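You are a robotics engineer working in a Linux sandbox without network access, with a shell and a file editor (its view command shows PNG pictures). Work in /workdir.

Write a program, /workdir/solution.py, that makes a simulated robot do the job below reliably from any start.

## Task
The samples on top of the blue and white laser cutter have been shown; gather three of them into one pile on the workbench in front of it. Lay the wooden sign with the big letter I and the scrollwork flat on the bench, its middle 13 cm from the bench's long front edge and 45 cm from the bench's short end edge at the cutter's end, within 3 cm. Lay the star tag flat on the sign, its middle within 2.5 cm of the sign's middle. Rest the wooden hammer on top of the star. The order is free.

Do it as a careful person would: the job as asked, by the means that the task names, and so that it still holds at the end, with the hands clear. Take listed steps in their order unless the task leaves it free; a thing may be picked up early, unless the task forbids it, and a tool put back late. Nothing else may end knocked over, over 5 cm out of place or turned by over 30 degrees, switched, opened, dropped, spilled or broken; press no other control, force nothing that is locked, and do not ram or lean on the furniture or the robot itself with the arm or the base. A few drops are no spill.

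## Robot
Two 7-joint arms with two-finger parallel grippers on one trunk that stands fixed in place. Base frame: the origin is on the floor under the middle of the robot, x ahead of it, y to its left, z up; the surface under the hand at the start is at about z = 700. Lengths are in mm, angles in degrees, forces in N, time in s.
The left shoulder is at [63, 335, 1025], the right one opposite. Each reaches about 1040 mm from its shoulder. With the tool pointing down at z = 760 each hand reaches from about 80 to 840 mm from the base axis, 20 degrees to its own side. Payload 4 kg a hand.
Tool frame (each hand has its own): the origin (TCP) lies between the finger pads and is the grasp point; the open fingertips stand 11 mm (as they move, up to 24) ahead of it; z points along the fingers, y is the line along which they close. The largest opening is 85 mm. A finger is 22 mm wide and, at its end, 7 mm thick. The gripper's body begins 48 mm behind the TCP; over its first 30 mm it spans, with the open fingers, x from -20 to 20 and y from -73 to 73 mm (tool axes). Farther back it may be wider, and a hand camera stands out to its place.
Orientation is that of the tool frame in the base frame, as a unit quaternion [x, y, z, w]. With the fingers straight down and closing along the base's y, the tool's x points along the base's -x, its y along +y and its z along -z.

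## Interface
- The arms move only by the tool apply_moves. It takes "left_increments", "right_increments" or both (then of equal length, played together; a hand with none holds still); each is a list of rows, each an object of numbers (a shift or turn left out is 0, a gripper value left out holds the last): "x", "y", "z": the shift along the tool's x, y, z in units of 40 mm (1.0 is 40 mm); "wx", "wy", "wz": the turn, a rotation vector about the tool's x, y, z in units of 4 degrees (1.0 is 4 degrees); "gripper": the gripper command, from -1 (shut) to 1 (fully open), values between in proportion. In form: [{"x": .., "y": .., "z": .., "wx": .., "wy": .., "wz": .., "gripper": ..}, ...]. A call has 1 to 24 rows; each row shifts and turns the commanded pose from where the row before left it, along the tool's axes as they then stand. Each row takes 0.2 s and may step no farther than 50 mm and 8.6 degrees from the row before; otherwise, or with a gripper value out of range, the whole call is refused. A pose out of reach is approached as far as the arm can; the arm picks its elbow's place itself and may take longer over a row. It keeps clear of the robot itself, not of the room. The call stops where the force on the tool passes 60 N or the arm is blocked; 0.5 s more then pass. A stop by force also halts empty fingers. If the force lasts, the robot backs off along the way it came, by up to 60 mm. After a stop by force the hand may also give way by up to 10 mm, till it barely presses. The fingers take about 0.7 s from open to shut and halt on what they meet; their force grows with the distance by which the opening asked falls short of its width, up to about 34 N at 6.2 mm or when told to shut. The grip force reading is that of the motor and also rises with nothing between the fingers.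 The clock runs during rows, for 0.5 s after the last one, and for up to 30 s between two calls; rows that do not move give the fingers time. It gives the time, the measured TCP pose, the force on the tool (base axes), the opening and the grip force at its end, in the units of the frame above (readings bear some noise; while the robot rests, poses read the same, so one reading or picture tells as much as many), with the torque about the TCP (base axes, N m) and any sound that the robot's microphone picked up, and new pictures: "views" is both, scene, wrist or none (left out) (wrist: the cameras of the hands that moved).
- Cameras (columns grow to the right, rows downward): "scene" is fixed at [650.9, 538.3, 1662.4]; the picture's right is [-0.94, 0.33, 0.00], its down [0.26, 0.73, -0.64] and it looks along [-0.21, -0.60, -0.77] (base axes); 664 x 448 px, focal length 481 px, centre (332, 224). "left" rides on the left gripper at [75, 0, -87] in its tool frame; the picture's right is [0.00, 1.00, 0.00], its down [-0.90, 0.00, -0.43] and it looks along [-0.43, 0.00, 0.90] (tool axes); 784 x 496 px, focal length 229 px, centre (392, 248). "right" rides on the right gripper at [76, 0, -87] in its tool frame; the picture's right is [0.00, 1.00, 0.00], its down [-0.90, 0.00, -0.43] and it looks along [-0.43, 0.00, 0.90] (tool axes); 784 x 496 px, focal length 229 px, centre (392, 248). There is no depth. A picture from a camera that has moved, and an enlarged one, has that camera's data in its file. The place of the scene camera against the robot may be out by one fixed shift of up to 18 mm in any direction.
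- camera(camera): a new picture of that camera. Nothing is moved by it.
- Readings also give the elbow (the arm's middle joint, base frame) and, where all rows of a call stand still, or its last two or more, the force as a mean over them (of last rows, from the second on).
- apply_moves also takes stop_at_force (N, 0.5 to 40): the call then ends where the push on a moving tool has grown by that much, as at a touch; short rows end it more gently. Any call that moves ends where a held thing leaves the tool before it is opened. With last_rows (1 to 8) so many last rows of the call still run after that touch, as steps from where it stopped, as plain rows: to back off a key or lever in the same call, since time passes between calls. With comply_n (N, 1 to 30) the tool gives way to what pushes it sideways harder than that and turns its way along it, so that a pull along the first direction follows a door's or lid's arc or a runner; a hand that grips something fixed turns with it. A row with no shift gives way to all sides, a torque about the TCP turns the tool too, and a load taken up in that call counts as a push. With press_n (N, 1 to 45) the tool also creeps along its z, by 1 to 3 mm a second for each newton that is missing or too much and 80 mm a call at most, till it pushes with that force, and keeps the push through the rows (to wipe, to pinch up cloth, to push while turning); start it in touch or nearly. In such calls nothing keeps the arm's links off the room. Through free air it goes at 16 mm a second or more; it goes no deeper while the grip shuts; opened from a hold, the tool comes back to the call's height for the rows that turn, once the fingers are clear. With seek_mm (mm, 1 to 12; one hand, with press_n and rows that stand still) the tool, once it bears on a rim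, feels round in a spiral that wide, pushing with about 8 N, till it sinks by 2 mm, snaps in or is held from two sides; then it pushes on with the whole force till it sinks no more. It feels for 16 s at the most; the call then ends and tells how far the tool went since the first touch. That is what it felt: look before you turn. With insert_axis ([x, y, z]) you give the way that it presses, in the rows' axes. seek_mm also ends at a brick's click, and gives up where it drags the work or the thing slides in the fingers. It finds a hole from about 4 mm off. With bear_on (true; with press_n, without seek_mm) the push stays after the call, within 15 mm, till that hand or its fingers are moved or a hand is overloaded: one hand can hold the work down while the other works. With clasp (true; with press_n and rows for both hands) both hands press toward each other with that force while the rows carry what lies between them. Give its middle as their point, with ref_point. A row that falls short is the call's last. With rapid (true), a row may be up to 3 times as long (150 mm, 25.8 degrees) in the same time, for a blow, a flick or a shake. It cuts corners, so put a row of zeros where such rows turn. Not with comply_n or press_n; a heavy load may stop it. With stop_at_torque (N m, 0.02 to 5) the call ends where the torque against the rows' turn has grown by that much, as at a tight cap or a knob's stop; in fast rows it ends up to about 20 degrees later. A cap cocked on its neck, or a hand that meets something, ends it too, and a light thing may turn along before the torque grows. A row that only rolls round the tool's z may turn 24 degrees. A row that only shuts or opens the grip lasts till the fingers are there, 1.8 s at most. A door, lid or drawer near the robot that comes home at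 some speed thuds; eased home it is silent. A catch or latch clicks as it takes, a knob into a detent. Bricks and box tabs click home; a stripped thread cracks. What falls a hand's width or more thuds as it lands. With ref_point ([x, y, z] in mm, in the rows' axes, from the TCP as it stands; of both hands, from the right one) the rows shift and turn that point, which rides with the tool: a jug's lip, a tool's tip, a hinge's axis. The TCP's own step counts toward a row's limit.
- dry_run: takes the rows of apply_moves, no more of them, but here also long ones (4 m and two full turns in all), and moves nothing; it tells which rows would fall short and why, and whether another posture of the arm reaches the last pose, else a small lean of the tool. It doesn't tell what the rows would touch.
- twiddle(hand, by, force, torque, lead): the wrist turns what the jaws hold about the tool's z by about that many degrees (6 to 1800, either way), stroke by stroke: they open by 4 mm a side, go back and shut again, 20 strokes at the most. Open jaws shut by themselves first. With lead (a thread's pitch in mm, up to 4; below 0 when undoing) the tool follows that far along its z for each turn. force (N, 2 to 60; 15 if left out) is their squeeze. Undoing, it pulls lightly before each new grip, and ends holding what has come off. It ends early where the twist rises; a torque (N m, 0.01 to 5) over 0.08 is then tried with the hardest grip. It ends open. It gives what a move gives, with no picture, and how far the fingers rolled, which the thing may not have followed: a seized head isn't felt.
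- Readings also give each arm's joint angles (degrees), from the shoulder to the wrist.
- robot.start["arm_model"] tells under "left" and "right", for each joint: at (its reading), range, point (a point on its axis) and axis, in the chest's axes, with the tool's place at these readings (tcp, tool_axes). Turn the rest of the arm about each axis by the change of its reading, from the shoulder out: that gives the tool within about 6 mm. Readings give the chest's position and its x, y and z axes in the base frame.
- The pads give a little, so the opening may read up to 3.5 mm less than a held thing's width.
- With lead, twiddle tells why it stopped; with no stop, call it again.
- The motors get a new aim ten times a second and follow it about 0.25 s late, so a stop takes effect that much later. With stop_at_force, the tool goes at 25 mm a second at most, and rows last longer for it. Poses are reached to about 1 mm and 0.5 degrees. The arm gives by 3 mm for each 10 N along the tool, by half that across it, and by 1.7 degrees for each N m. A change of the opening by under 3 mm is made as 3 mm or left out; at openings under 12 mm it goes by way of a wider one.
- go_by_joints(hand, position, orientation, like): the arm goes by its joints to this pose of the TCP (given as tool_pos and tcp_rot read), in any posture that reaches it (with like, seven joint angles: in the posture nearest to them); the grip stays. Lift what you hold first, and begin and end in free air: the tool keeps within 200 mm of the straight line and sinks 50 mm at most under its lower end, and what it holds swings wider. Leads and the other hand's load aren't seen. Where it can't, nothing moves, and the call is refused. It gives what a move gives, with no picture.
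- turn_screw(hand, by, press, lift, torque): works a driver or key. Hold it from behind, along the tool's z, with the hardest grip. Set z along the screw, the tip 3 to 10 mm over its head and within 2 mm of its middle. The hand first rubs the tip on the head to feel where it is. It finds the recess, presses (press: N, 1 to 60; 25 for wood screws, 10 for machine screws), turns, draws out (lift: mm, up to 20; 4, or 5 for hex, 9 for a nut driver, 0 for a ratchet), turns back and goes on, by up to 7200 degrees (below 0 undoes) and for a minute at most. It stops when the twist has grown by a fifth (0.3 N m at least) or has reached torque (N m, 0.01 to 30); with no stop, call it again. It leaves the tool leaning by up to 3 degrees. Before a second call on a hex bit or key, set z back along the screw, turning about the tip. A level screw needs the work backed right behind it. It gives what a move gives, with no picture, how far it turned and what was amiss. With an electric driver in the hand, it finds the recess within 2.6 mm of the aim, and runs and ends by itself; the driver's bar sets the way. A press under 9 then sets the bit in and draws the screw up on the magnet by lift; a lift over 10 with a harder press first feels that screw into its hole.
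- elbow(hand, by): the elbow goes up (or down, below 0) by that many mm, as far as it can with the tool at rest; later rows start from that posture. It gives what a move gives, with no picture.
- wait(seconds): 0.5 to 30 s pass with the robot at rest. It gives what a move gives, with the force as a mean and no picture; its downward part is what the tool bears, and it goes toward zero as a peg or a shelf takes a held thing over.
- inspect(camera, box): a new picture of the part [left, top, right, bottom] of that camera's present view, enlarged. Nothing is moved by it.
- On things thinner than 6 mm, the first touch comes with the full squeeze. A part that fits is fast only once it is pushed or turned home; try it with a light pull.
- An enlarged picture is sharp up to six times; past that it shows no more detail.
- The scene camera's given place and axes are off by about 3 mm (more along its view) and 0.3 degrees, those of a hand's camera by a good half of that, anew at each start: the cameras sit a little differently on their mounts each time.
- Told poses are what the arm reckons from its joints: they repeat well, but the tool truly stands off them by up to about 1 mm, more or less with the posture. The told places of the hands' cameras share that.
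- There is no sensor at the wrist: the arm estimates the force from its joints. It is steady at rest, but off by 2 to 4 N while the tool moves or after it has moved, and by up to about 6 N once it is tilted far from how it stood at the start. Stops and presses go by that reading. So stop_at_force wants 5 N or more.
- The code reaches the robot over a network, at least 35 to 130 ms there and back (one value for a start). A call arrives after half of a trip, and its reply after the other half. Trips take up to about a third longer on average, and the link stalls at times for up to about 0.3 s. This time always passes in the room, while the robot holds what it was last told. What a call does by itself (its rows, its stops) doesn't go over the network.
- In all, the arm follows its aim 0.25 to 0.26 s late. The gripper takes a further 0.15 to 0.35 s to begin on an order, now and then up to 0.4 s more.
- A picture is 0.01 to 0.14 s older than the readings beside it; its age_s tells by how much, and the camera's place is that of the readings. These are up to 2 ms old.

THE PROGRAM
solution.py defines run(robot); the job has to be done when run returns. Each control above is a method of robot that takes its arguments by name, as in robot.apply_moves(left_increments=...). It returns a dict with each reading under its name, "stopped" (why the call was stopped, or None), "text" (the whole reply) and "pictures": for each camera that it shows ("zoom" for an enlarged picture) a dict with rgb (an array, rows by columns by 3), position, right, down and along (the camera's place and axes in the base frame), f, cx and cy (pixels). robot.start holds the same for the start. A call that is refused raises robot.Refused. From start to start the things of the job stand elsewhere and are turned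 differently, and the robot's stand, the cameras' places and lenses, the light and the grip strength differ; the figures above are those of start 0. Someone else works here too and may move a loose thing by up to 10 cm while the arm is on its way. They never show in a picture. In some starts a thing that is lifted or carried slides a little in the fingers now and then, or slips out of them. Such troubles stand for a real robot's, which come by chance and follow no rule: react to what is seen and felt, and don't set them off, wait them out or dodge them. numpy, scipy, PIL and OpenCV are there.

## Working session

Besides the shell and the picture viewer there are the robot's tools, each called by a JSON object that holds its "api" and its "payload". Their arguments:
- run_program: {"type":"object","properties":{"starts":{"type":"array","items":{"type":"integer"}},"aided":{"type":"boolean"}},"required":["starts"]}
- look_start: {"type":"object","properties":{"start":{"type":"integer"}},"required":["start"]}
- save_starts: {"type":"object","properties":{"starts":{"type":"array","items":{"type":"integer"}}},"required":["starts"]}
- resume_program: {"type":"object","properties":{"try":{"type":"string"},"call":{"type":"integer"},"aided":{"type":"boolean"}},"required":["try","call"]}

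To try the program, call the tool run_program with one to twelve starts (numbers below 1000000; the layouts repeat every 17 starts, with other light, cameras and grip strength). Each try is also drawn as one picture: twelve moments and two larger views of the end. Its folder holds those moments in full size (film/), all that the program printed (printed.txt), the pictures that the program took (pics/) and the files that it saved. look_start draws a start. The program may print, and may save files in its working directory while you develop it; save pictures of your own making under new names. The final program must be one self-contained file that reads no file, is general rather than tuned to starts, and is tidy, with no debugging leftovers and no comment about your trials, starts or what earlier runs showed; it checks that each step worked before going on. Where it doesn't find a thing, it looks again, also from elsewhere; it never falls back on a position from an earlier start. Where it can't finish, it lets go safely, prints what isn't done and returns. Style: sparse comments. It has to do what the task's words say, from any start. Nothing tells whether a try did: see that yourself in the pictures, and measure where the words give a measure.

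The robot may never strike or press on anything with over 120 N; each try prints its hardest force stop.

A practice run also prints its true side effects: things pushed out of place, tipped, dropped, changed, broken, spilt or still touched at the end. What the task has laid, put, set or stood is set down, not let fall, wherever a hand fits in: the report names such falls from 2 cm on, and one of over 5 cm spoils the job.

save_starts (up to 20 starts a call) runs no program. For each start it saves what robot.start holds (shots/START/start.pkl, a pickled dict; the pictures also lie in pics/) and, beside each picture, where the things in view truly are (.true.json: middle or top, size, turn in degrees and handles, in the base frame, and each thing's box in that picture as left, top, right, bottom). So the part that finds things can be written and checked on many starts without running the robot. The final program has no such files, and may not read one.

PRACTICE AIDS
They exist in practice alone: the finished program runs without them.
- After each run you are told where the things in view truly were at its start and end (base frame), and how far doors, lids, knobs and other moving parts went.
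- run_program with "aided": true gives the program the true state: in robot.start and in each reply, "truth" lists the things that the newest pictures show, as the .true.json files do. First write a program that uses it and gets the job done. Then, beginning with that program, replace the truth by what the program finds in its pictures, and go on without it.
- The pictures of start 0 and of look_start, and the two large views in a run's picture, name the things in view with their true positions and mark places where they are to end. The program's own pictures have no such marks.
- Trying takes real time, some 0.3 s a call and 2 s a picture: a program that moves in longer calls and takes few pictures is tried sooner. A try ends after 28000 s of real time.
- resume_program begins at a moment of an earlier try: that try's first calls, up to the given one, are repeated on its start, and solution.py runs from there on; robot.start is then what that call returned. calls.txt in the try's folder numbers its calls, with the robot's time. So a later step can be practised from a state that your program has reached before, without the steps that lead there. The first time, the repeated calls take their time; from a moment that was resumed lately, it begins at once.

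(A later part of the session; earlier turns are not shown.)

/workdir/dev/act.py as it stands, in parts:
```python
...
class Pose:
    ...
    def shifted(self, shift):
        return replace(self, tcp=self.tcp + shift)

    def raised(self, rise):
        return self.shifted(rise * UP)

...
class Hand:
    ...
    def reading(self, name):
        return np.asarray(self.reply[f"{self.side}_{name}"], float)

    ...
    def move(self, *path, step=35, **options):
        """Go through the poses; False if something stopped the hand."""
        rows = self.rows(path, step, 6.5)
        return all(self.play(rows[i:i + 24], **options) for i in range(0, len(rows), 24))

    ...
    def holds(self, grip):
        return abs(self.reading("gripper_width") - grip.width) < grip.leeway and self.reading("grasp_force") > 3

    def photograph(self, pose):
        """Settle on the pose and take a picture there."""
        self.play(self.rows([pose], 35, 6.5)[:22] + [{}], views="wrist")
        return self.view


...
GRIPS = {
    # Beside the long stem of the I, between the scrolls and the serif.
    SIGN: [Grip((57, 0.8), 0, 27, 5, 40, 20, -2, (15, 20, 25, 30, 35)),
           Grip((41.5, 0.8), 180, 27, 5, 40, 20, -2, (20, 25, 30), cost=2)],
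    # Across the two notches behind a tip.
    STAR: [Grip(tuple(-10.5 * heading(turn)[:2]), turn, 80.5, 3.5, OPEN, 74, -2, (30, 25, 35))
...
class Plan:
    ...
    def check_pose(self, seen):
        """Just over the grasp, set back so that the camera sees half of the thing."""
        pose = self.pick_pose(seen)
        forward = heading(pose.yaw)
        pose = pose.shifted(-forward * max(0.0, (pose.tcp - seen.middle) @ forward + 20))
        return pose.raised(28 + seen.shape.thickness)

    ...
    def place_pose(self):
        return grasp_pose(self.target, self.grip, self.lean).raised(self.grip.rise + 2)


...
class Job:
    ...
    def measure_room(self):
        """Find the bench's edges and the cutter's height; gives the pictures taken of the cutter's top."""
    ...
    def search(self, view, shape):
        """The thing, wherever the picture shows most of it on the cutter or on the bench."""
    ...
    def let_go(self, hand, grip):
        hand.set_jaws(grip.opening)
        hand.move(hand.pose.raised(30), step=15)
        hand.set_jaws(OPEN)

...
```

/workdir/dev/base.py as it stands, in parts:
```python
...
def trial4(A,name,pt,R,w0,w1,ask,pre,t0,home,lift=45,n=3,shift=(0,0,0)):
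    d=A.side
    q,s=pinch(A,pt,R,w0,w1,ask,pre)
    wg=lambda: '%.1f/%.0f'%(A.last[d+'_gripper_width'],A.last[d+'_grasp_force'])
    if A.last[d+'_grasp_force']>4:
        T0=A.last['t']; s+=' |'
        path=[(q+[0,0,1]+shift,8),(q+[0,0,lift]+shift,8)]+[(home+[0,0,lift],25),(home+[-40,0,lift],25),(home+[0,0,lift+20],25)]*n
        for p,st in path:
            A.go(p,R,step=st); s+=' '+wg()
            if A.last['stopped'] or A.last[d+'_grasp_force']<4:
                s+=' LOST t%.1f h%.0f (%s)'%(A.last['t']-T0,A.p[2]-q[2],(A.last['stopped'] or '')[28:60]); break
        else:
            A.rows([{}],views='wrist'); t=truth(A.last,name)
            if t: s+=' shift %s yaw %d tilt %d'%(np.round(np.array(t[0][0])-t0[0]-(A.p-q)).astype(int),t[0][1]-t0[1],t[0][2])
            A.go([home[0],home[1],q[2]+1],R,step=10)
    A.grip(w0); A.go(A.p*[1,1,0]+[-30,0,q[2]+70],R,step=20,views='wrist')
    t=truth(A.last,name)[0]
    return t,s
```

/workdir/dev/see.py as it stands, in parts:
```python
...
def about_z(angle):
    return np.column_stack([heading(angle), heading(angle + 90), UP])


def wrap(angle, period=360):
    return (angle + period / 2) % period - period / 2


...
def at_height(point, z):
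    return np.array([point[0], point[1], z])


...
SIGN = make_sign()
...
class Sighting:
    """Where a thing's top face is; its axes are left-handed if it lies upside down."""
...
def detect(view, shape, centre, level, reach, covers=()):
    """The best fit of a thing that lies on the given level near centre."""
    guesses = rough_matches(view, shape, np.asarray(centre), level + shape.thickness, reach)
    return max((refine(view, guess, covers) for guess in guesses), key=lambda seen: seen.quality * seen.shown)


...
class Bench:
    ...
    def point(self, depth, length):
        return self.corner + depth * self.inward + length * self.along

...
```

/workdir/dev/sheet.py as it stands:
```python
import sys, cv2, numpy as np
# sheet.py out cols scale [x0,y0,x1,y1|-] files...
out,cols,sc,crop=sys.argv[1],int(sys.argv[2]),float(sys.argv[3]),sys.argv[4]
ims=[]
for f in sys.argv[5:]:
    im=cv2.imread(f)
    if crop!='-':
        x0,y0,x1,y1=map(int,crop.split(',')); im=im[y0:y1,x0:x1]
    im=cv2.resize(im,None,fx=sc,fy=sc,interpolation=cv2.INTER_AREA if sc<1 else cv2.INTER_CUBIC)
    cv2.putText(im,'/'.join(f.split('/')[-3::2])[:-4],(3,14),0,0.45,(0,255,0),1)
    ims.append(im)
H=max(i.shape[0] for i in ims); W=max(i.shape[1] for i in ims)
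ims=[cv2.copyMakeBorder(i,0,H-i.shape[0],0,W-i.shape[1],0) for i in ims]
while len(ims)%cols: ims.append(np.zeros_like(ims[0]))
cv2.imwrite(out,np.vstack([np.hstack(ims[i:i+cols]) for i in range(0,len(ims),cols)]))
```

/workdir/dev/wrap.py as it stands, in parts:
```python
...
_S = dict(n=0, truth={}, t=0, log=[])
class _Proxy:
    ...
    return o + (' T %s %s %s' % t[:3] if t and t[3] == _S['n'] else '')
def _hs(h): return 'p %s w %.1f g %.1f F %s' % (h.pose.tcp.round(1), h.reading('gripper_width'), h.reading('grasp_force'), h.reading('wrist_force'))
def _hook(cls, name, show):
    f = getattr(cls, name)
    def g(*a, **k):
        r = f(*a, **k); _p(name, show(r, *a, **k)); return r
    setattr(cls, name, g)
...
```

```bash
cd /workdir; head -60 runs/008_start0/printed.txt | cut -c1-230; ls runs/008_start0/pics | grep png | tr '\n' ' '
```

```text
  6  14.7 look [741. 228. 950.] left yaw -15 lean 10
  9  17.9 look [741. -32. 950.] left yaw -15 lean 20
  9  17.9 measure_room top 951.0 goal [361.7  97.3 701. ] front 350 bare 233 mounts [array([ 0.3, -0.7,  0. ]), array([-0.4,  2.3,  3.2])]
  9  17.9 search hammer: hammer [696.  229.6 967.3] yaw 28.7 f1 q 0.69/1.00 T [700.0, 221.0, 959.0] 29.0 0
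  9  17.9 search hammer: hammer [697.2 229.5 967. ] yaw 28.8 f1 q 0.76/1.00 T [700.0, 221.0, 959.0] 29.0 0
  9  17.9 search star: None
  9  17.9 search star: star [ 644.3 -217.8  953.9] yaw 66.0 f1 q 0.76/1.00 T [651.0, -224.0, 951.0] -90.0 0
  9  17.9 search sign: sign [719.2  51.6 954.2] yaw 0.1 f1 q 0.83/1.00 T [719.0, 49.0, 951.0] -90.0 0
  9  17.9 search sign: sign [718.9  51.2 954.3] yaw 0.1 f1 q 0.78/1.00 T [719.0, 49.0, 951.0] -90.0 0
 10  17.9 plan sign left turn 0 lean 25 roll 0 pickyaw 0 placeyaw 24 target [361.7  97.3 704. ] away [-0.  1.]
 13  28.2 recognise sign [719.2  50.9 953.9] yaw 0.2 f1 q 0.68/0.76 T [719.0, 49.0, 951.0] -90.0 0 d [-0.1 -0.7 -0.3]
 20  38.1 pick True p [766.3  52.5 976.4] w 27.9 g 33.2 F [ 0.8 -0.8  4.5] off [0.3 0.6 0.2]
 22  40.5   STOP stopped in row 5 (left hand): the held thing left the tool; the commanded pose is now the measured one
 22  40.5 carry False p [ 765.7   58.6 1025.3] w 16.7 g 0.0 F [ 0.3 -0.1 -2.6]
 28  46.5 look [766.  59. 951.] left yaw -0 lean 20
 28  46.5 search sign: sign [721.   57.  954.3] yaw 1.7 f1 q 0.74/1.00 T [722.0, 54.0, 951.0] -88.0 0
 29  46.5 plan sign left turn 0 lean 25 roll 0 pickyaw 2 placeyaw 24 target [361.7  97.3 704. ] away [-0.3  0.9]
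 32  51.7 recognise sign [721.4  56.4 954. ] yaw 1.7 f1 q 0.69/0.76 T [722.0, 54.0, 951.0] -88.0 0 d [ 0.4 -0.6 -0.4]
 39  61.1 pick True p [768.9  58.1 976.4] w 27.6 g 33.6 F [-1.8 -0.3  4. ] off [ 0.8 -0.4  0.2]
 42  65.1   STOP stopped in row 5 (left hand): the held thing left the tool; the commanded pose is now the measured one
 42  65.1 carry False p [ 675.9   73.8 1026.8] w 19.6 g 0.1 F [1.  0.1 1. ]
 48  71.2 look [676.  74. 951.] left yaw 0 lean 10
 48  71.2 search sign: sign [693.7  56.  954.2] yaw 4.6 f1 q 0.75/1.00 T [695.0, 54.0, 951.0] -85.0 0
 49  71.2 plan sign left turn 0 lean 25 roll 0 pickyaw 5 placeyaw 24 target [361.7  97.3 704. ] away [-0.  1.]
 52  76.7 recognise sign [694.3  55.7 954.2] yaw 4.7 f1 q 0.65/0.76 T [695.0, 54.0, 951.0] -85.0 0 d [ 0.6 -0.3 -0. ]
 59  87.6 pick True p [741.   60.5 976.6] w 27.9 g 32.9 F [ 1.2 -0.8  3.2] off [0.2 0.2 0.2]
 61  90.1   STOP stopped in row 5 (left hand): the held thing left the tool; the commanded pose is now the measured one
 61  90.1 carry False p [ 740.8   66.2 1025.7] w 19.9 g 0.2 F [ 0.6 -0.8 -2.1]
 67  96.2 look [741.  66. 951.] left yaw 0 lean 20
 67  96.2 search sign: sign [698.   62.3 954.3] yaw 7.2 f1 q 0.73/1.00 T [699.0, 60.0, 951.0] -83.0 0
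 68  96.2 plan sign left turn 0 lean 25 roll 0 pickyaw 7 placeyaw 24 target [361.7  97.3 704. ] away [-0.1  0.6]
 71 101.7 recognise sign [698.3  61.9 954.3] yaw 7.3 f1 q 0.67/0.75 T [699.0, 60.0, 951.0] -83.0 0 d [ 0.3 -0.4 -0.1]
 78 113.6 pick True p [745.2  69.3 976.3] w 27.6 g 33.0 F [ 1.5 -0.3  2.9] off [ 0.6  0.6 -0.2]
 80 116.2   STOP stopped in row 6 (left hand): the held thing left the tool; the commanded pose is now the measured one
 80 116.2 carry False p [ 744.5   73.3 1024.5] w 18.1 g 0.0 F [ 0.7  0.7 -2.6]
 86 123.5 look [744.  73. 951.] left yaw -0 lean 20
 86 123.5 search sign: sign [699.6  66.7 954.3] yaw 9.8 f1 q 0.72/1.00 T [700.0, 64.0, 951.0] -80.0 0
 87 123.5 plan sign left turn 0 lean 25 roll 0 pickyaw 10 placeyaw 24 target [361.7  97.3 704. ] away [0.  0.5]
 90 128.7 recognise sign [699.9  66.6 954.2] yaw 9.9 f1 q 0.66/0.75 T [700.0, 64.0, 951.0] -80.0 0 d [ 0.3 -0.1 -0.1]
 97 138.6 pick True p [746.3  75.6 976.5] w 27.6 g 33.3 F [-1.1  0.3  2.6] off [0.5 0.1 0.1]
101 147.6 carry True p [404.9 115.5 746.3] w 27.6 g 33.1 F [ 1.1 -0.2 -0.7]
104 151.4 put_down True p [404.5 117.2 727.5] w 27.6 g 33.6 F [ 0.1 -0.9 -0.8] off [0.4 0.1 1.2]
110 161.1 look [362.  97. 701.] left yaw 60 lean 10
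110 161.1 recognise sign [360.5  95.9 704.6] yaw 25.6 f1 q 0.81/1.00 T [362.0, 94.0, 701.0] -64.0 0 d [-1.1 -1.4  0.6]
112 166.1 plan star right turn 0 lean 30 roll 0 pickyaw 66 placeyaw 72 target [360.5  95.9 707. ] away [-0.8 -0.6]
115 172.0 recognise star [ 645.5 -222.4  953.2] yaw 66.2 f1 q 0.53/0.94 T [651.0, -224.0, 951.0] -90.0 0 d [ 1.2 -4.5 -0.7]
122 179.6 pick True p [ 638.6 -238.4  966. ] w 82.5 g 33.6 F [-0.2 -1.3  4.5] off [-0.  -0.5  0.9]
126 188.8 carry True p [354.2  80.7 738.7] w 82.5 g 33.3 F [0.1 0.5 0. ]
129 192.6 put_down True p [355.4  80.3 719.8] w 82.5 g 32.7 F [ 0.4 -0.3 -0.6] off [0.1 0.5 0.7]
135 200.8 look [361.  96. 701.] right yaw 75 lean 10
135 200.8 recognise star [361.4  96.7 706.6] yaw 72.4 f1 q 0.72/1.00 T [367.0, 96.0, 704.0] -84.0 0 d [ 0.8  0.9 -0.4]
135 200.8 recognise sign [362.8  92.6 703.7] yaw 25.5 f1 q 0.81/1.00 T [362.0, 94.0, 701.0] -64.0 0 d [ 2.2 -3.3 -0.9]
137 206.6 plan hammer left turn 0 lean 10 roll 0 pickyaw 29 placeyaw 36 target [349.3  87.8 723. ] away [0.1 0.1]
140 214.0 recognise hammer [695.4 229.5 967. ] yaw 28.7 f1 q 0.66/1.00 T [700.0, 221.0, 959.0] 29.0 0 d [-1.8 -0.1 -0.1]
147 223.3 pick True p [713.5 239.3 976.5] w 23.2 g 33.8 F [ 0.7 -1.2 -0.8] off [-0.1 -0.1  2.6]
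151 232.0 carry True p [368.1 103.1 789.9] w 23.2 g 34.4 F [-0.4  0.2 -2.1]
156 237.7 put_down True p [368.9 104.7 753.9] w 23.2 g 33.4 F [ 0.7 -1.2 -2.5] off [ 2.9  4.5 17.1]
160 241.6   dry: left hand would fall short: row 2, 3 (row 2: joint 1 at its end (1 is at the shoulder); short by 72.0 mm and 14.0 degrees; another posture of the arm reaches th
161 241.6   dry: left hand would fall short: row 2, 3 (row 2: joint 1 at its end (1 is at the shoulder); short by 78.0 mm and 24.0 degrees; another posture of the arm reaches th
165 250.9 look [349.  88. 701.] left yaw -105 lean 10
000_left.png 000_right.png 000_scene.png 008_left.png 011_left.png 017_left.png 035_left.png 040_left.png 060_left.png 065_left.png 083_left.png 088_left.png 106_left.png 111_left.png 135_left.png 141_right.png 164_right.png 170_left.png 198_left.png 203_right.png 206_right.png 209_right.png 213_right.png 216_right.png 221_right.png 224_right.png 227_right.png 232_left.png 235_left.png 238_left.png 248_left.png 251_left.png 254_left.png 257_left.png 261_left.png 
```

View /workdir/runs/008_start0/film.png

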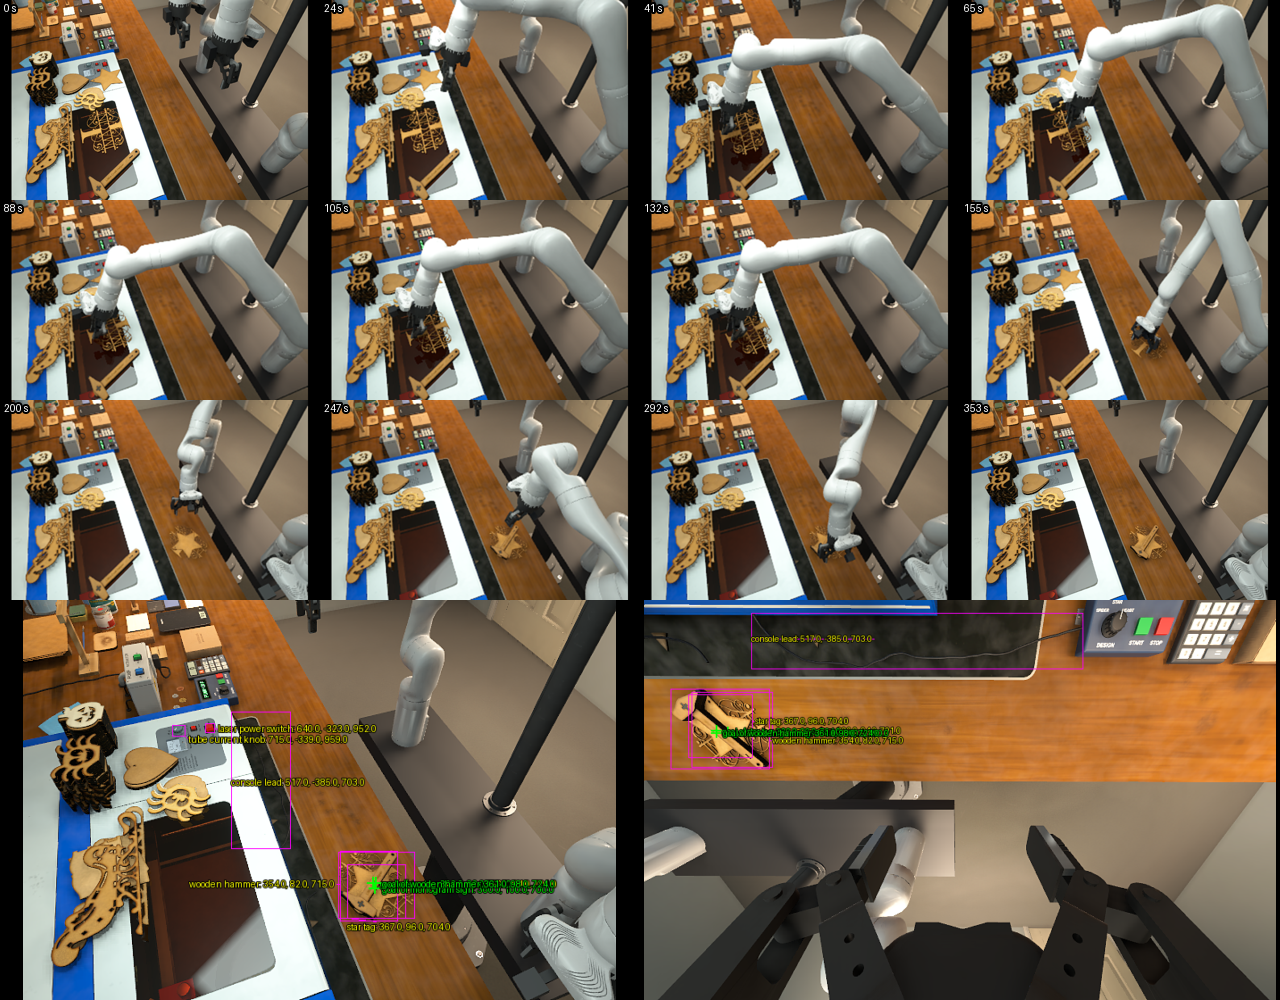

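```bash
cd /workdir; cut -c1-260 runs/005_start3/printed.txt | head -30; echo; cut -c1-260 runs/006_start20/printed.txt | head -20; echo;  cut -c1-260 runs/006_start3/printed.txt | head -9; sed -n '60,64p' runs/008_start0/printed.txt; sed -n '1,3p;20,34p' runs/008_start0/calls.txt | cut -c1-200; python3 dev/sheet.py view/a.png 3 0.8 150,0,634,400 runs/008_start0/pics/{017_left,135_left,141_right,164_right,170_left,198_left,203_right,206_right,209_right}.png
```

```text
dz -0.4 Fz 3.3 | shut dz -0.4 Fz 4.9 w 26.4 g 17.0
 t 23.0 p [310.5, 149.5, 726.1] F [1.5, -1.5, 0.6] M [0.18, 0.28, -0.09] w 26.0 g 15.7 q [175.0, -46.7, 157.8, 142.4, 19.6, -11.1, 60.3] stop stopped in row 7 (left hand): the force on the tool changed by as much as was asked; the commanded pose now lies on th
[([307.0, 203.0, 701.0], -176.0, 0, [700.0, 703.0])]
dz -0.2 Fz 1.3 | shut dz -0.0 Fz 6.2 w 79.6 g 17.1
 t 52.9 p [309.2, -149.7, 718.5] F [-0.8, -1.1, 5.6] M [0.03, -0.51, -0.36] w 76.0 g 6.0 q [143.5, -68.6, 135.3, 144.2, -24.1, -17.1, 125.9] stop stopped in row 10 (right hand): the force on the tool changed by as much as was asked; the commanded pose now lies
[([597.0, -172.0, 951.0], -91.0, 0, [950.0, 953.0])]
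lean 30 s 44 ask 20 pre 3 dz -0.5 Fz 5.7 | shut dz -0.5 Fz 8.2 w 28.8 g 27.2 | up w 28.4 g 26.6 shift [-2  2 -2] yaw 3 tilt 4 | left [-1  2  0] 3
lean 30 s 47 ask 20 pre 3 dz 7.6 Fz 0.4 | shut dz 6.3 Fz 0.4 w 20.0 g 0.1 | left [0 0 0] 0
lean 30 s 50 ask 20 pre 3 dz 5.8 Fz 0.3 | shut dz 4.5 Fz 0.4 w 20.0 g 0.0 | left [0 0 0] 0
lean 30 s 53 ask 20 pre 3 dz 5.5 Fz 0.4 | shut dz 4.1 Fz 0.5 w 20.0 g 0.1 | left [0 0 0] 0
lean 30 s 56 ask 20 pre 3 dz 8.2 Fz -1.2 | shut dz 6.8 Fz -1.1 w 20.0 g 0.0 | left [0 0 0] 0
lean 30 s 60 ask 20 pre 3 dz 4.1 Fz 0.4 | shut dz 2.8 Fz 0.4 w 20.0 g 0.1 | left [0 0 0] 0
lean 30 s 64 ask 20 pre 3 dz -0.6 Fz 6.1 | shut dz -0.2 Fz 11.5 w 24.8 g 17.6 | up w 20.4 g 0.0 shift [  1  -7 -70] yaw 0 tilt 0 | left [ 3 -7  0] 0
lean 15 s 46 ask 20 pre 3 dz -0.7 Fz 7.6 | shut dz -0.7 Fz 12.0 w 27.6 g 27.9 | up w 27.6 g 27.1 shift [-1  1  1] yaw 2 tilt 0 | left [-2  1  0] 3
lean 15 s 50 ask 20 pre 3 dz -0.7 Fz 6.1 | shut dz -0.7 Fz 11.3 w 26.4 g 19.0 | up w 26.0 g 18.4 shift [-1  1  0] yaw 2 tilt 1 | left [-2  1  0] 3
lean 15 s 54 ask 20 pre 3 dz -0.8 Fz 5.1 | shut dz -0.5 Fz 8.0 w 24.8 g 18.1 | up w 19.6 g 0.2 shift [ -1  -3 -40] yaw 1 tilt 0 | left [-1 -4  0] 1
lean 0 s 55 ask 20 pre 3 dz -0.6 Fz 9.7 | shut dz -0.4 Fz 11.8 w 28.0 g 27.5 | up w 20.0 g 0.1 shift [ 10 -30 -62] yaw 4 tilt 0 | left [ 10 -30   0] 4
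lean 0 s 58 ask 20 pre 3 dz -0.7 Fz 6.0 | shut dz -0.6 Fz 10.5 w 28.0 g 27.2 | up w 28.0 g 27.0 shift [-1 -2  1] yaw 1 tilt 0 | left [-1 -2  0] 2

sign dz -0.5 Fz 5.6 | shut dz -0.2 Fz 6.2 w 27.9 g 19.5 | 27.5/19 27.5/20 27.5/20 27.5/19 27.5/20 27.5/19 27.5/20 27.5/19 27.5/19 27.5/19 27.5/19 shift [ 0 -2 -1] yaw 2 tilt 2
sign dz -0.4 Fz 7.6 | shut dz -0.3 Fz 9.7 w 27.5 g 19.7 | 27.5/20 27.3/20 27.3/20 27.3/20 27.3/19 27.3/19 27.3/19 27.3/19 27.3/20 27.3/20 27.3/19 shift [-1 -2 -2] yaw 2 tilt 3
sign dz -0.2 Fz 3.1 | shut dz -0.2 Fz 4.7 w 27.3 g 19.7 | 27.3/19 27.3/19 27.3/19 27.3/20 27.3/19 27.3/19 27.3/19 27.3/19 27.3/19 27.3/19 27.3/19 shift [-2 -2 -2] yaw 2 tilt 3
sign dz -0.3 Fz 5.3 | shut dz -0.2 Fz 6.9 w 27.5 g 20.0 | 27.5/19 27.5/19 27.5/19 27.5/20 27.5/19 27.5/20 27.5/20 27.5/19 27.5/20 27.5/20 27.5/20 shift [-2 -2 -2] yaw 2 tilt 3
sign dz -0.4 Fz 4.5 | shut dz -0.4 Fz 6.3 w 27.5 g 20.0 | 27.3/20 27.3/20 27.3/20 27.3/19 27.3/19 27.3/19 27.3/19 27.3/20 27.3/19 27.3/19 27.3/19 shift [-1 -1 -2] yaw 2 tilt 3
hammer dz 0.0 Fz 3.8 | shut dz -3.5 Fz 2.7 w 23.1 g 20.8 | 23.1/21 23.1/21 23.1/20 23.1/21 23.1/21 23.1/21 23.1/21 23.1/21 23.1/21 23.1/20 23.1/20 shift [7 2 3] yaw 1 tilt 0
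hammer dz -1.4 Fz 2.9 | shut dz -3.4 Fz 3.3 w 23.1 g 20.7 | 23.1/20 23.1/21 23.1/21 23.1/20 23.1/21 23.1/21 23.1/20 23.1/21 23.1/21 23.1/21 23.1/21 shift [7 3 3] yaw 1 tilt 0
star dz 0.0 Fz 3.5 | shut dz 0.4 Fz 5.5 w 80.7 g 20.8 | 80.7/21 80.7/20 80.7/20 80.7/20 80.7/21 80.7/21 80.7/21 80.7/20 80.7/21 80.7/21 80.7/21 shift [0 0 0] yaw 0 tilt 0
star dz -0.3 Fz 5.3 | shut dz 0.3 Fz 8.1 w 80.7 g 20.4 | 80.7/21 80.7/20 80.7/20 80.7/20 80.7/20 80.7/20 80.7/20 80.7/20 80.7/20 80.7/20 80.7/20 shift [0 1 0] yaw 0 tilt 0
star dz -0.3 Fz 4.1 | shut dz 0.2 Fz 6.5 w 80.7 g 6.3 | 80.7/6 80.7/6 80.7/5 80.7/6 80.7/5 80.7/5 80.7/5 80.7/6 80.7/5 80.7/6 80.7/6 shift [-1  1  0] yaw -1 tilt 1
star dz 0.0 Fz 4.7 | shut dz 0.5 Fz 6.1 w 80.7 g 19.3 | 80.7/19 80.7/19 80.7/19 80.7/19 80.7/19 80.7/19 80.7/19 80.7/19 80.7/19 80.7/20 80.7/19 shift [0 1 0] yaw 0 tilt 0
star dz -0.2 Fz 6.2 | shut dz 0.0 Fz 8.2 w 80.3 g 5.6 | 80.3/6 80.3/6 80.3/5 80.3/6 80.3/5 80.3/5 80.3/5 80.3/6 80.3/5 80.3/5 80.3/5 shift [-1  1  0] yaw 0 tilt 1
star dz -0.2 Fz 5.8 | shut dz 0.3 Fz 7.5 w 80.3 g 5.3 | 80.3/5 80.3/5 80.3/5 80.3/4 80.3/5 80.3/5 80.3/5 80.3/5 80.3/4 80.3/5 80.3/4 shift [-1  1  0] yaw 0 tilt 0

sign dz -0.4 Fz 4.4 | shut dz -0.5 Fz 5.8 w 27.6 g 18.1 | 27.2/17 27.2/17 27.2/17 27.2/17 27.2/16 27.2/17 27.2/17 27.2/17 27.2/18 27.2/17 27.2/17 shift [-1 -4 -7] yaw 3 tilt 9
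sign dz -0.2 Fz 4.4 | shut dz -0.5 Fz 4.8 w 27.2 g 16.9 | 26.8/17 25.2/15 25.2/14 25.2/14 25.2/15 25.2/14 25.2/14 25.2/15 25.2/14 25.2/14 25.2/15 shift [-5 -4 -8] yaw 4 tilt 10
sign dz -0.3 Fz 3.8 | shut dz -0.4 Fz 3.9 w 27.6 g 17.5 | 27.2/18 27.2/17 27.2/16 27.2/17 27.2/17 27.2/17 27.2/17 27.2/17 27.2/16 27.2/17 27.2/17 shift [-1 -3 -7] yaw 3 tilt 9
sign dz -0.4 Fz 3.4 | shut dz -0.2 Fz 3.8 w 27.6 g 17.0 | 27.2/17 26.8/16 26.8/16 26.8/17 26.8/16 26.8/16 26.8/16 26.8/16 26.8/17 26.8/17 26.8/16 shift [-1 -4 -7] yaw 4 tilt 10
sign dz -0.2 Fz 4.6 | shut dz -0.3 Fz 5.8 w 27.2 g 16.8 | 27.2/16 26.8/16 26.8/16 26.8/16 20.4/0 LOST t5.5 h65 (: the held thing left the tool; )
hammer dz 0.0 Fz 0.8 | shut dz -3.1 Fz 3.1 w 23.2 g 28.3 | 23.2/28 23.2/28 23.2/28 23.2/28 23.2/28 23.2/28 23.2/28 23.2/28 23.2/28 23.2/27 23.2/27 shift [7 2 3] yaw 0 tilt 0
hammer dz -1.2 Fz 0.5 | shut dz -3.4 Fz 0.5 w 23.2 g 27.6 | 23.2/28 23.2/28 23.2/28 23.2/28 23.2/28 23.2/28 23.2/27 23.2/27 23.2/28 23.2/28 23.2/27 shift [8 2 3] yaw 1 tilt 0
star dz -0.2 Fz 2.7 | shut dz 0.2 Fz 4.5 w 80.8 g 15.7 | 80.8/17 77.2/0 LOST t2.1 h33 (): the held thing left the tool;)
star dz -0.2 Fz 2.1 | shut dz 0.2 Fz 5.6 w 80.8 g 18.0 | 80.8/18 80.8/18 80.8/18 80.8/17 80.8/18 80.8/18 80.8/18 80.8/17 80.8/18 80.8/18 80.8/17 shift [-1  2  0] yaw 0 tilt 0
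165 250.9 look [349.  88. 701.] left yaw -105 lean 10
165 250.9 recognise hammer [350.8  89.9 722.1] yaw 36.5 f1 q 0.66/1.00 T [354.0, 82.0, 715.0] 37.0 0 d [ 1.5  2.  -0.9]
165 250.9 recognise star [361.2  99.5 706.2] yaw 72.5 f1 q 0.85/1.00 T [367.0, 96.0, 704.0] -84.0 0 d [-0.2  2.8 -0.4]
165 250.9 recognise None sign
169 262.8 look [349.  88. 701.] right yaw 75 lean 10
1 5.7 s apply_moves
2 7.5 s apply_moves
3 7.5 s dry_run
20 38.1 s apply_moves
21 39.0 s apply_moves
22 40.5 s apply_moves
23 41.5 s apply_moves
24 42.6 s apply_moves
25 44.0 s apply_moves
26 44.0 s dry_run
27 45.5 s apply_moves
28 46.5 s apply_moves
29 47.8 s dry_run
30 49.0 s apply_moves
31 50.8 s apply_moves
32 51.7 s apply_moves
33 53.4 s apply_moves
34 54.5 s apply_moves
```

View /workdir/view/a.png

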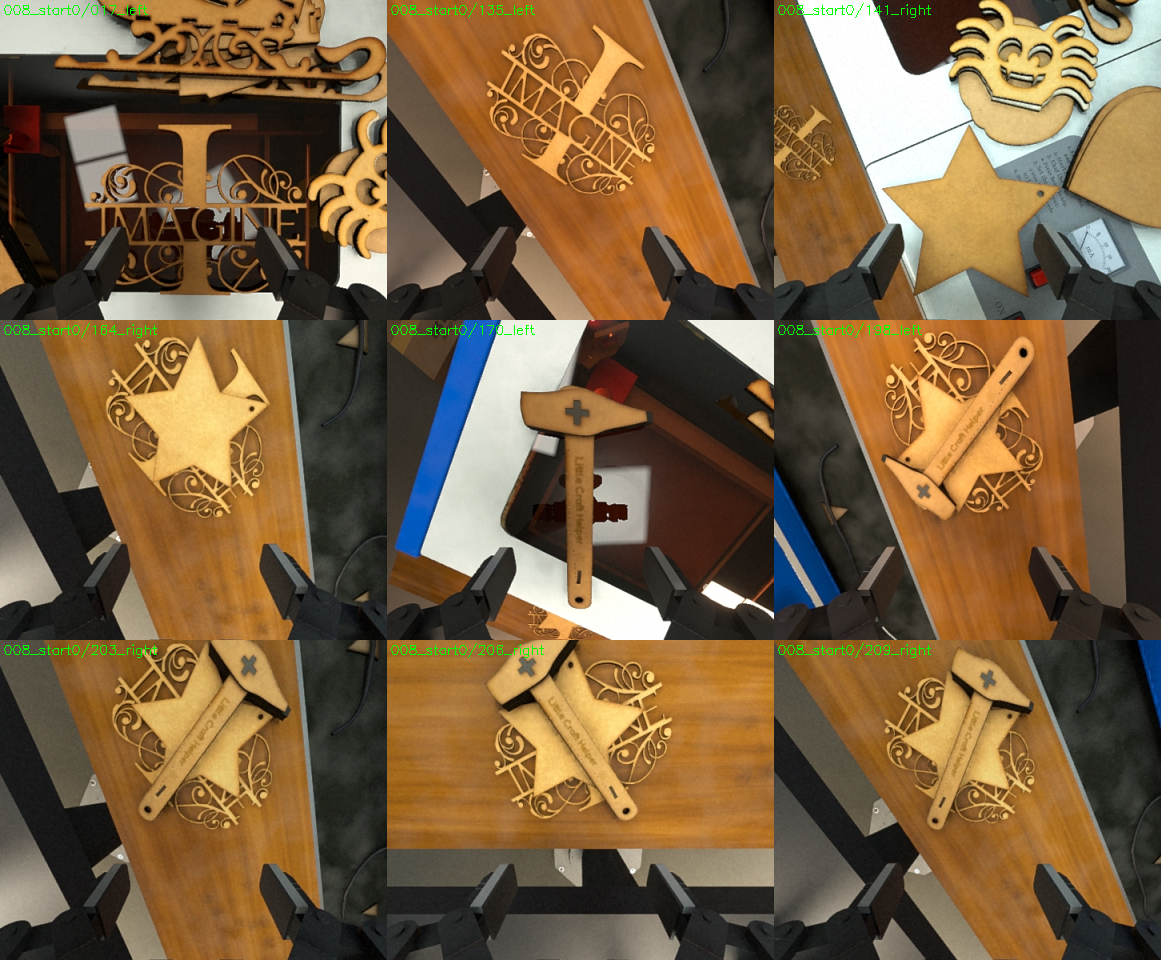

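```bash
cd /workdir; cat > dev/exp1.py <<'E'

def _tr(name):
    t=_S['truth'][name]; return t
def experiment(robot):
    job=Job(robot); views=job.measure_room()
    seen=max((s for s in (job.search(v,SIGN) for v in views) if s),key=lambda s:s.quality)
    hand=job.hands[0]; home=at_height(job.bench.point(job.bench.cutter_front+90,430),seen.middle[2])
    V=[(57,25,20)]+[(57,25,20),(57,25,24.5),(57,15,20),(57,15,24.5),(57,6,20),(57,6,24.5),(54.5,25,20),(60,25,20)]*3
    for i,(u,lean,ask) in enumerate(V):
        grip=replace(GRIPS[SIGN][0],point=(u,0.8),squeeze=ask)
        plan=Plan(hand,grip,lean,0,Sighting(SIGN,home,about_z(0)))
        pose=plan.check_pose(seen); hand.move(pose)
        v=hand.photograph(pose); seen=detect(v,SIGN,seen.middle,job.top,50); t0=_tr('sign')
        ok=_pick(job,plan,seen); q=hand.pose
        wg=lambda: '%.1f/%.0f'%(hand.reading('gripper_width'),hand.reading('grasp_force'))
        s='u %.1f lean %d ask %.1f: F %.0f %s'%(u,lean,ask,hand.reading('wrist_force')[2],wg())
        def tilt():
            t=_tr('sign'); return ' %s tilt %d sh %s'%(wg(),t[2],(np.array(t[0])-t0[0]-(hand.pose.tcp-q.tcp)).round().astype(int))
        if i==0:
            hand.move(q.raised(2).shifted((0,10,0)),plan.place_pose.raised(0.5),step=15); seen=plan.target
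        elif ok:
            ok=hand.move(q.raised(14),step=5,views='wrist'); s+=' |'+tilt()
            if ok: ok=hand.move(q.raised(50),step=10,views='wrist'); s+=' |'+tilt()
            if ok:
                e=plan.place_pose.raised(50)
                ok=hand.move(e.shifted((-40,0,0)),e.shifted((0,40,30)),e,step=28,views='wrist'); s+=' |'+tilt()
            if ok: hand.move(plan.place_pose.raised(0.5),step=10); seen=plan.target
            else: s+=' LOST'
        job.let_go(hand,grip)
        print('EXP',s)
_pick=_ORIG['pick']
def run(robot):
    global _p
    _p=lambda *a:None
    try: experiment(_Proxy(robot))
    except Exception: print('CRASH', _tb.format_exc()[-600:])
E
python3 - <<'E'
s=open('/workdir/dev/wrap.py').read()
s=s.replace("def _hook(cls, name, show):\n    f = getattr(cls, name)\n","_ORIG = {}\ndef _hook(cls, name, show):\n    f = _ORIG[name] = getattr(cls, name)\n")
open('/workdir/dev/wrap.py','w').write(s)
E
cat dev/see.py dev/act.py dev/wrap.py dev/exp1.py > solution.py
```

```text
(no output)
```

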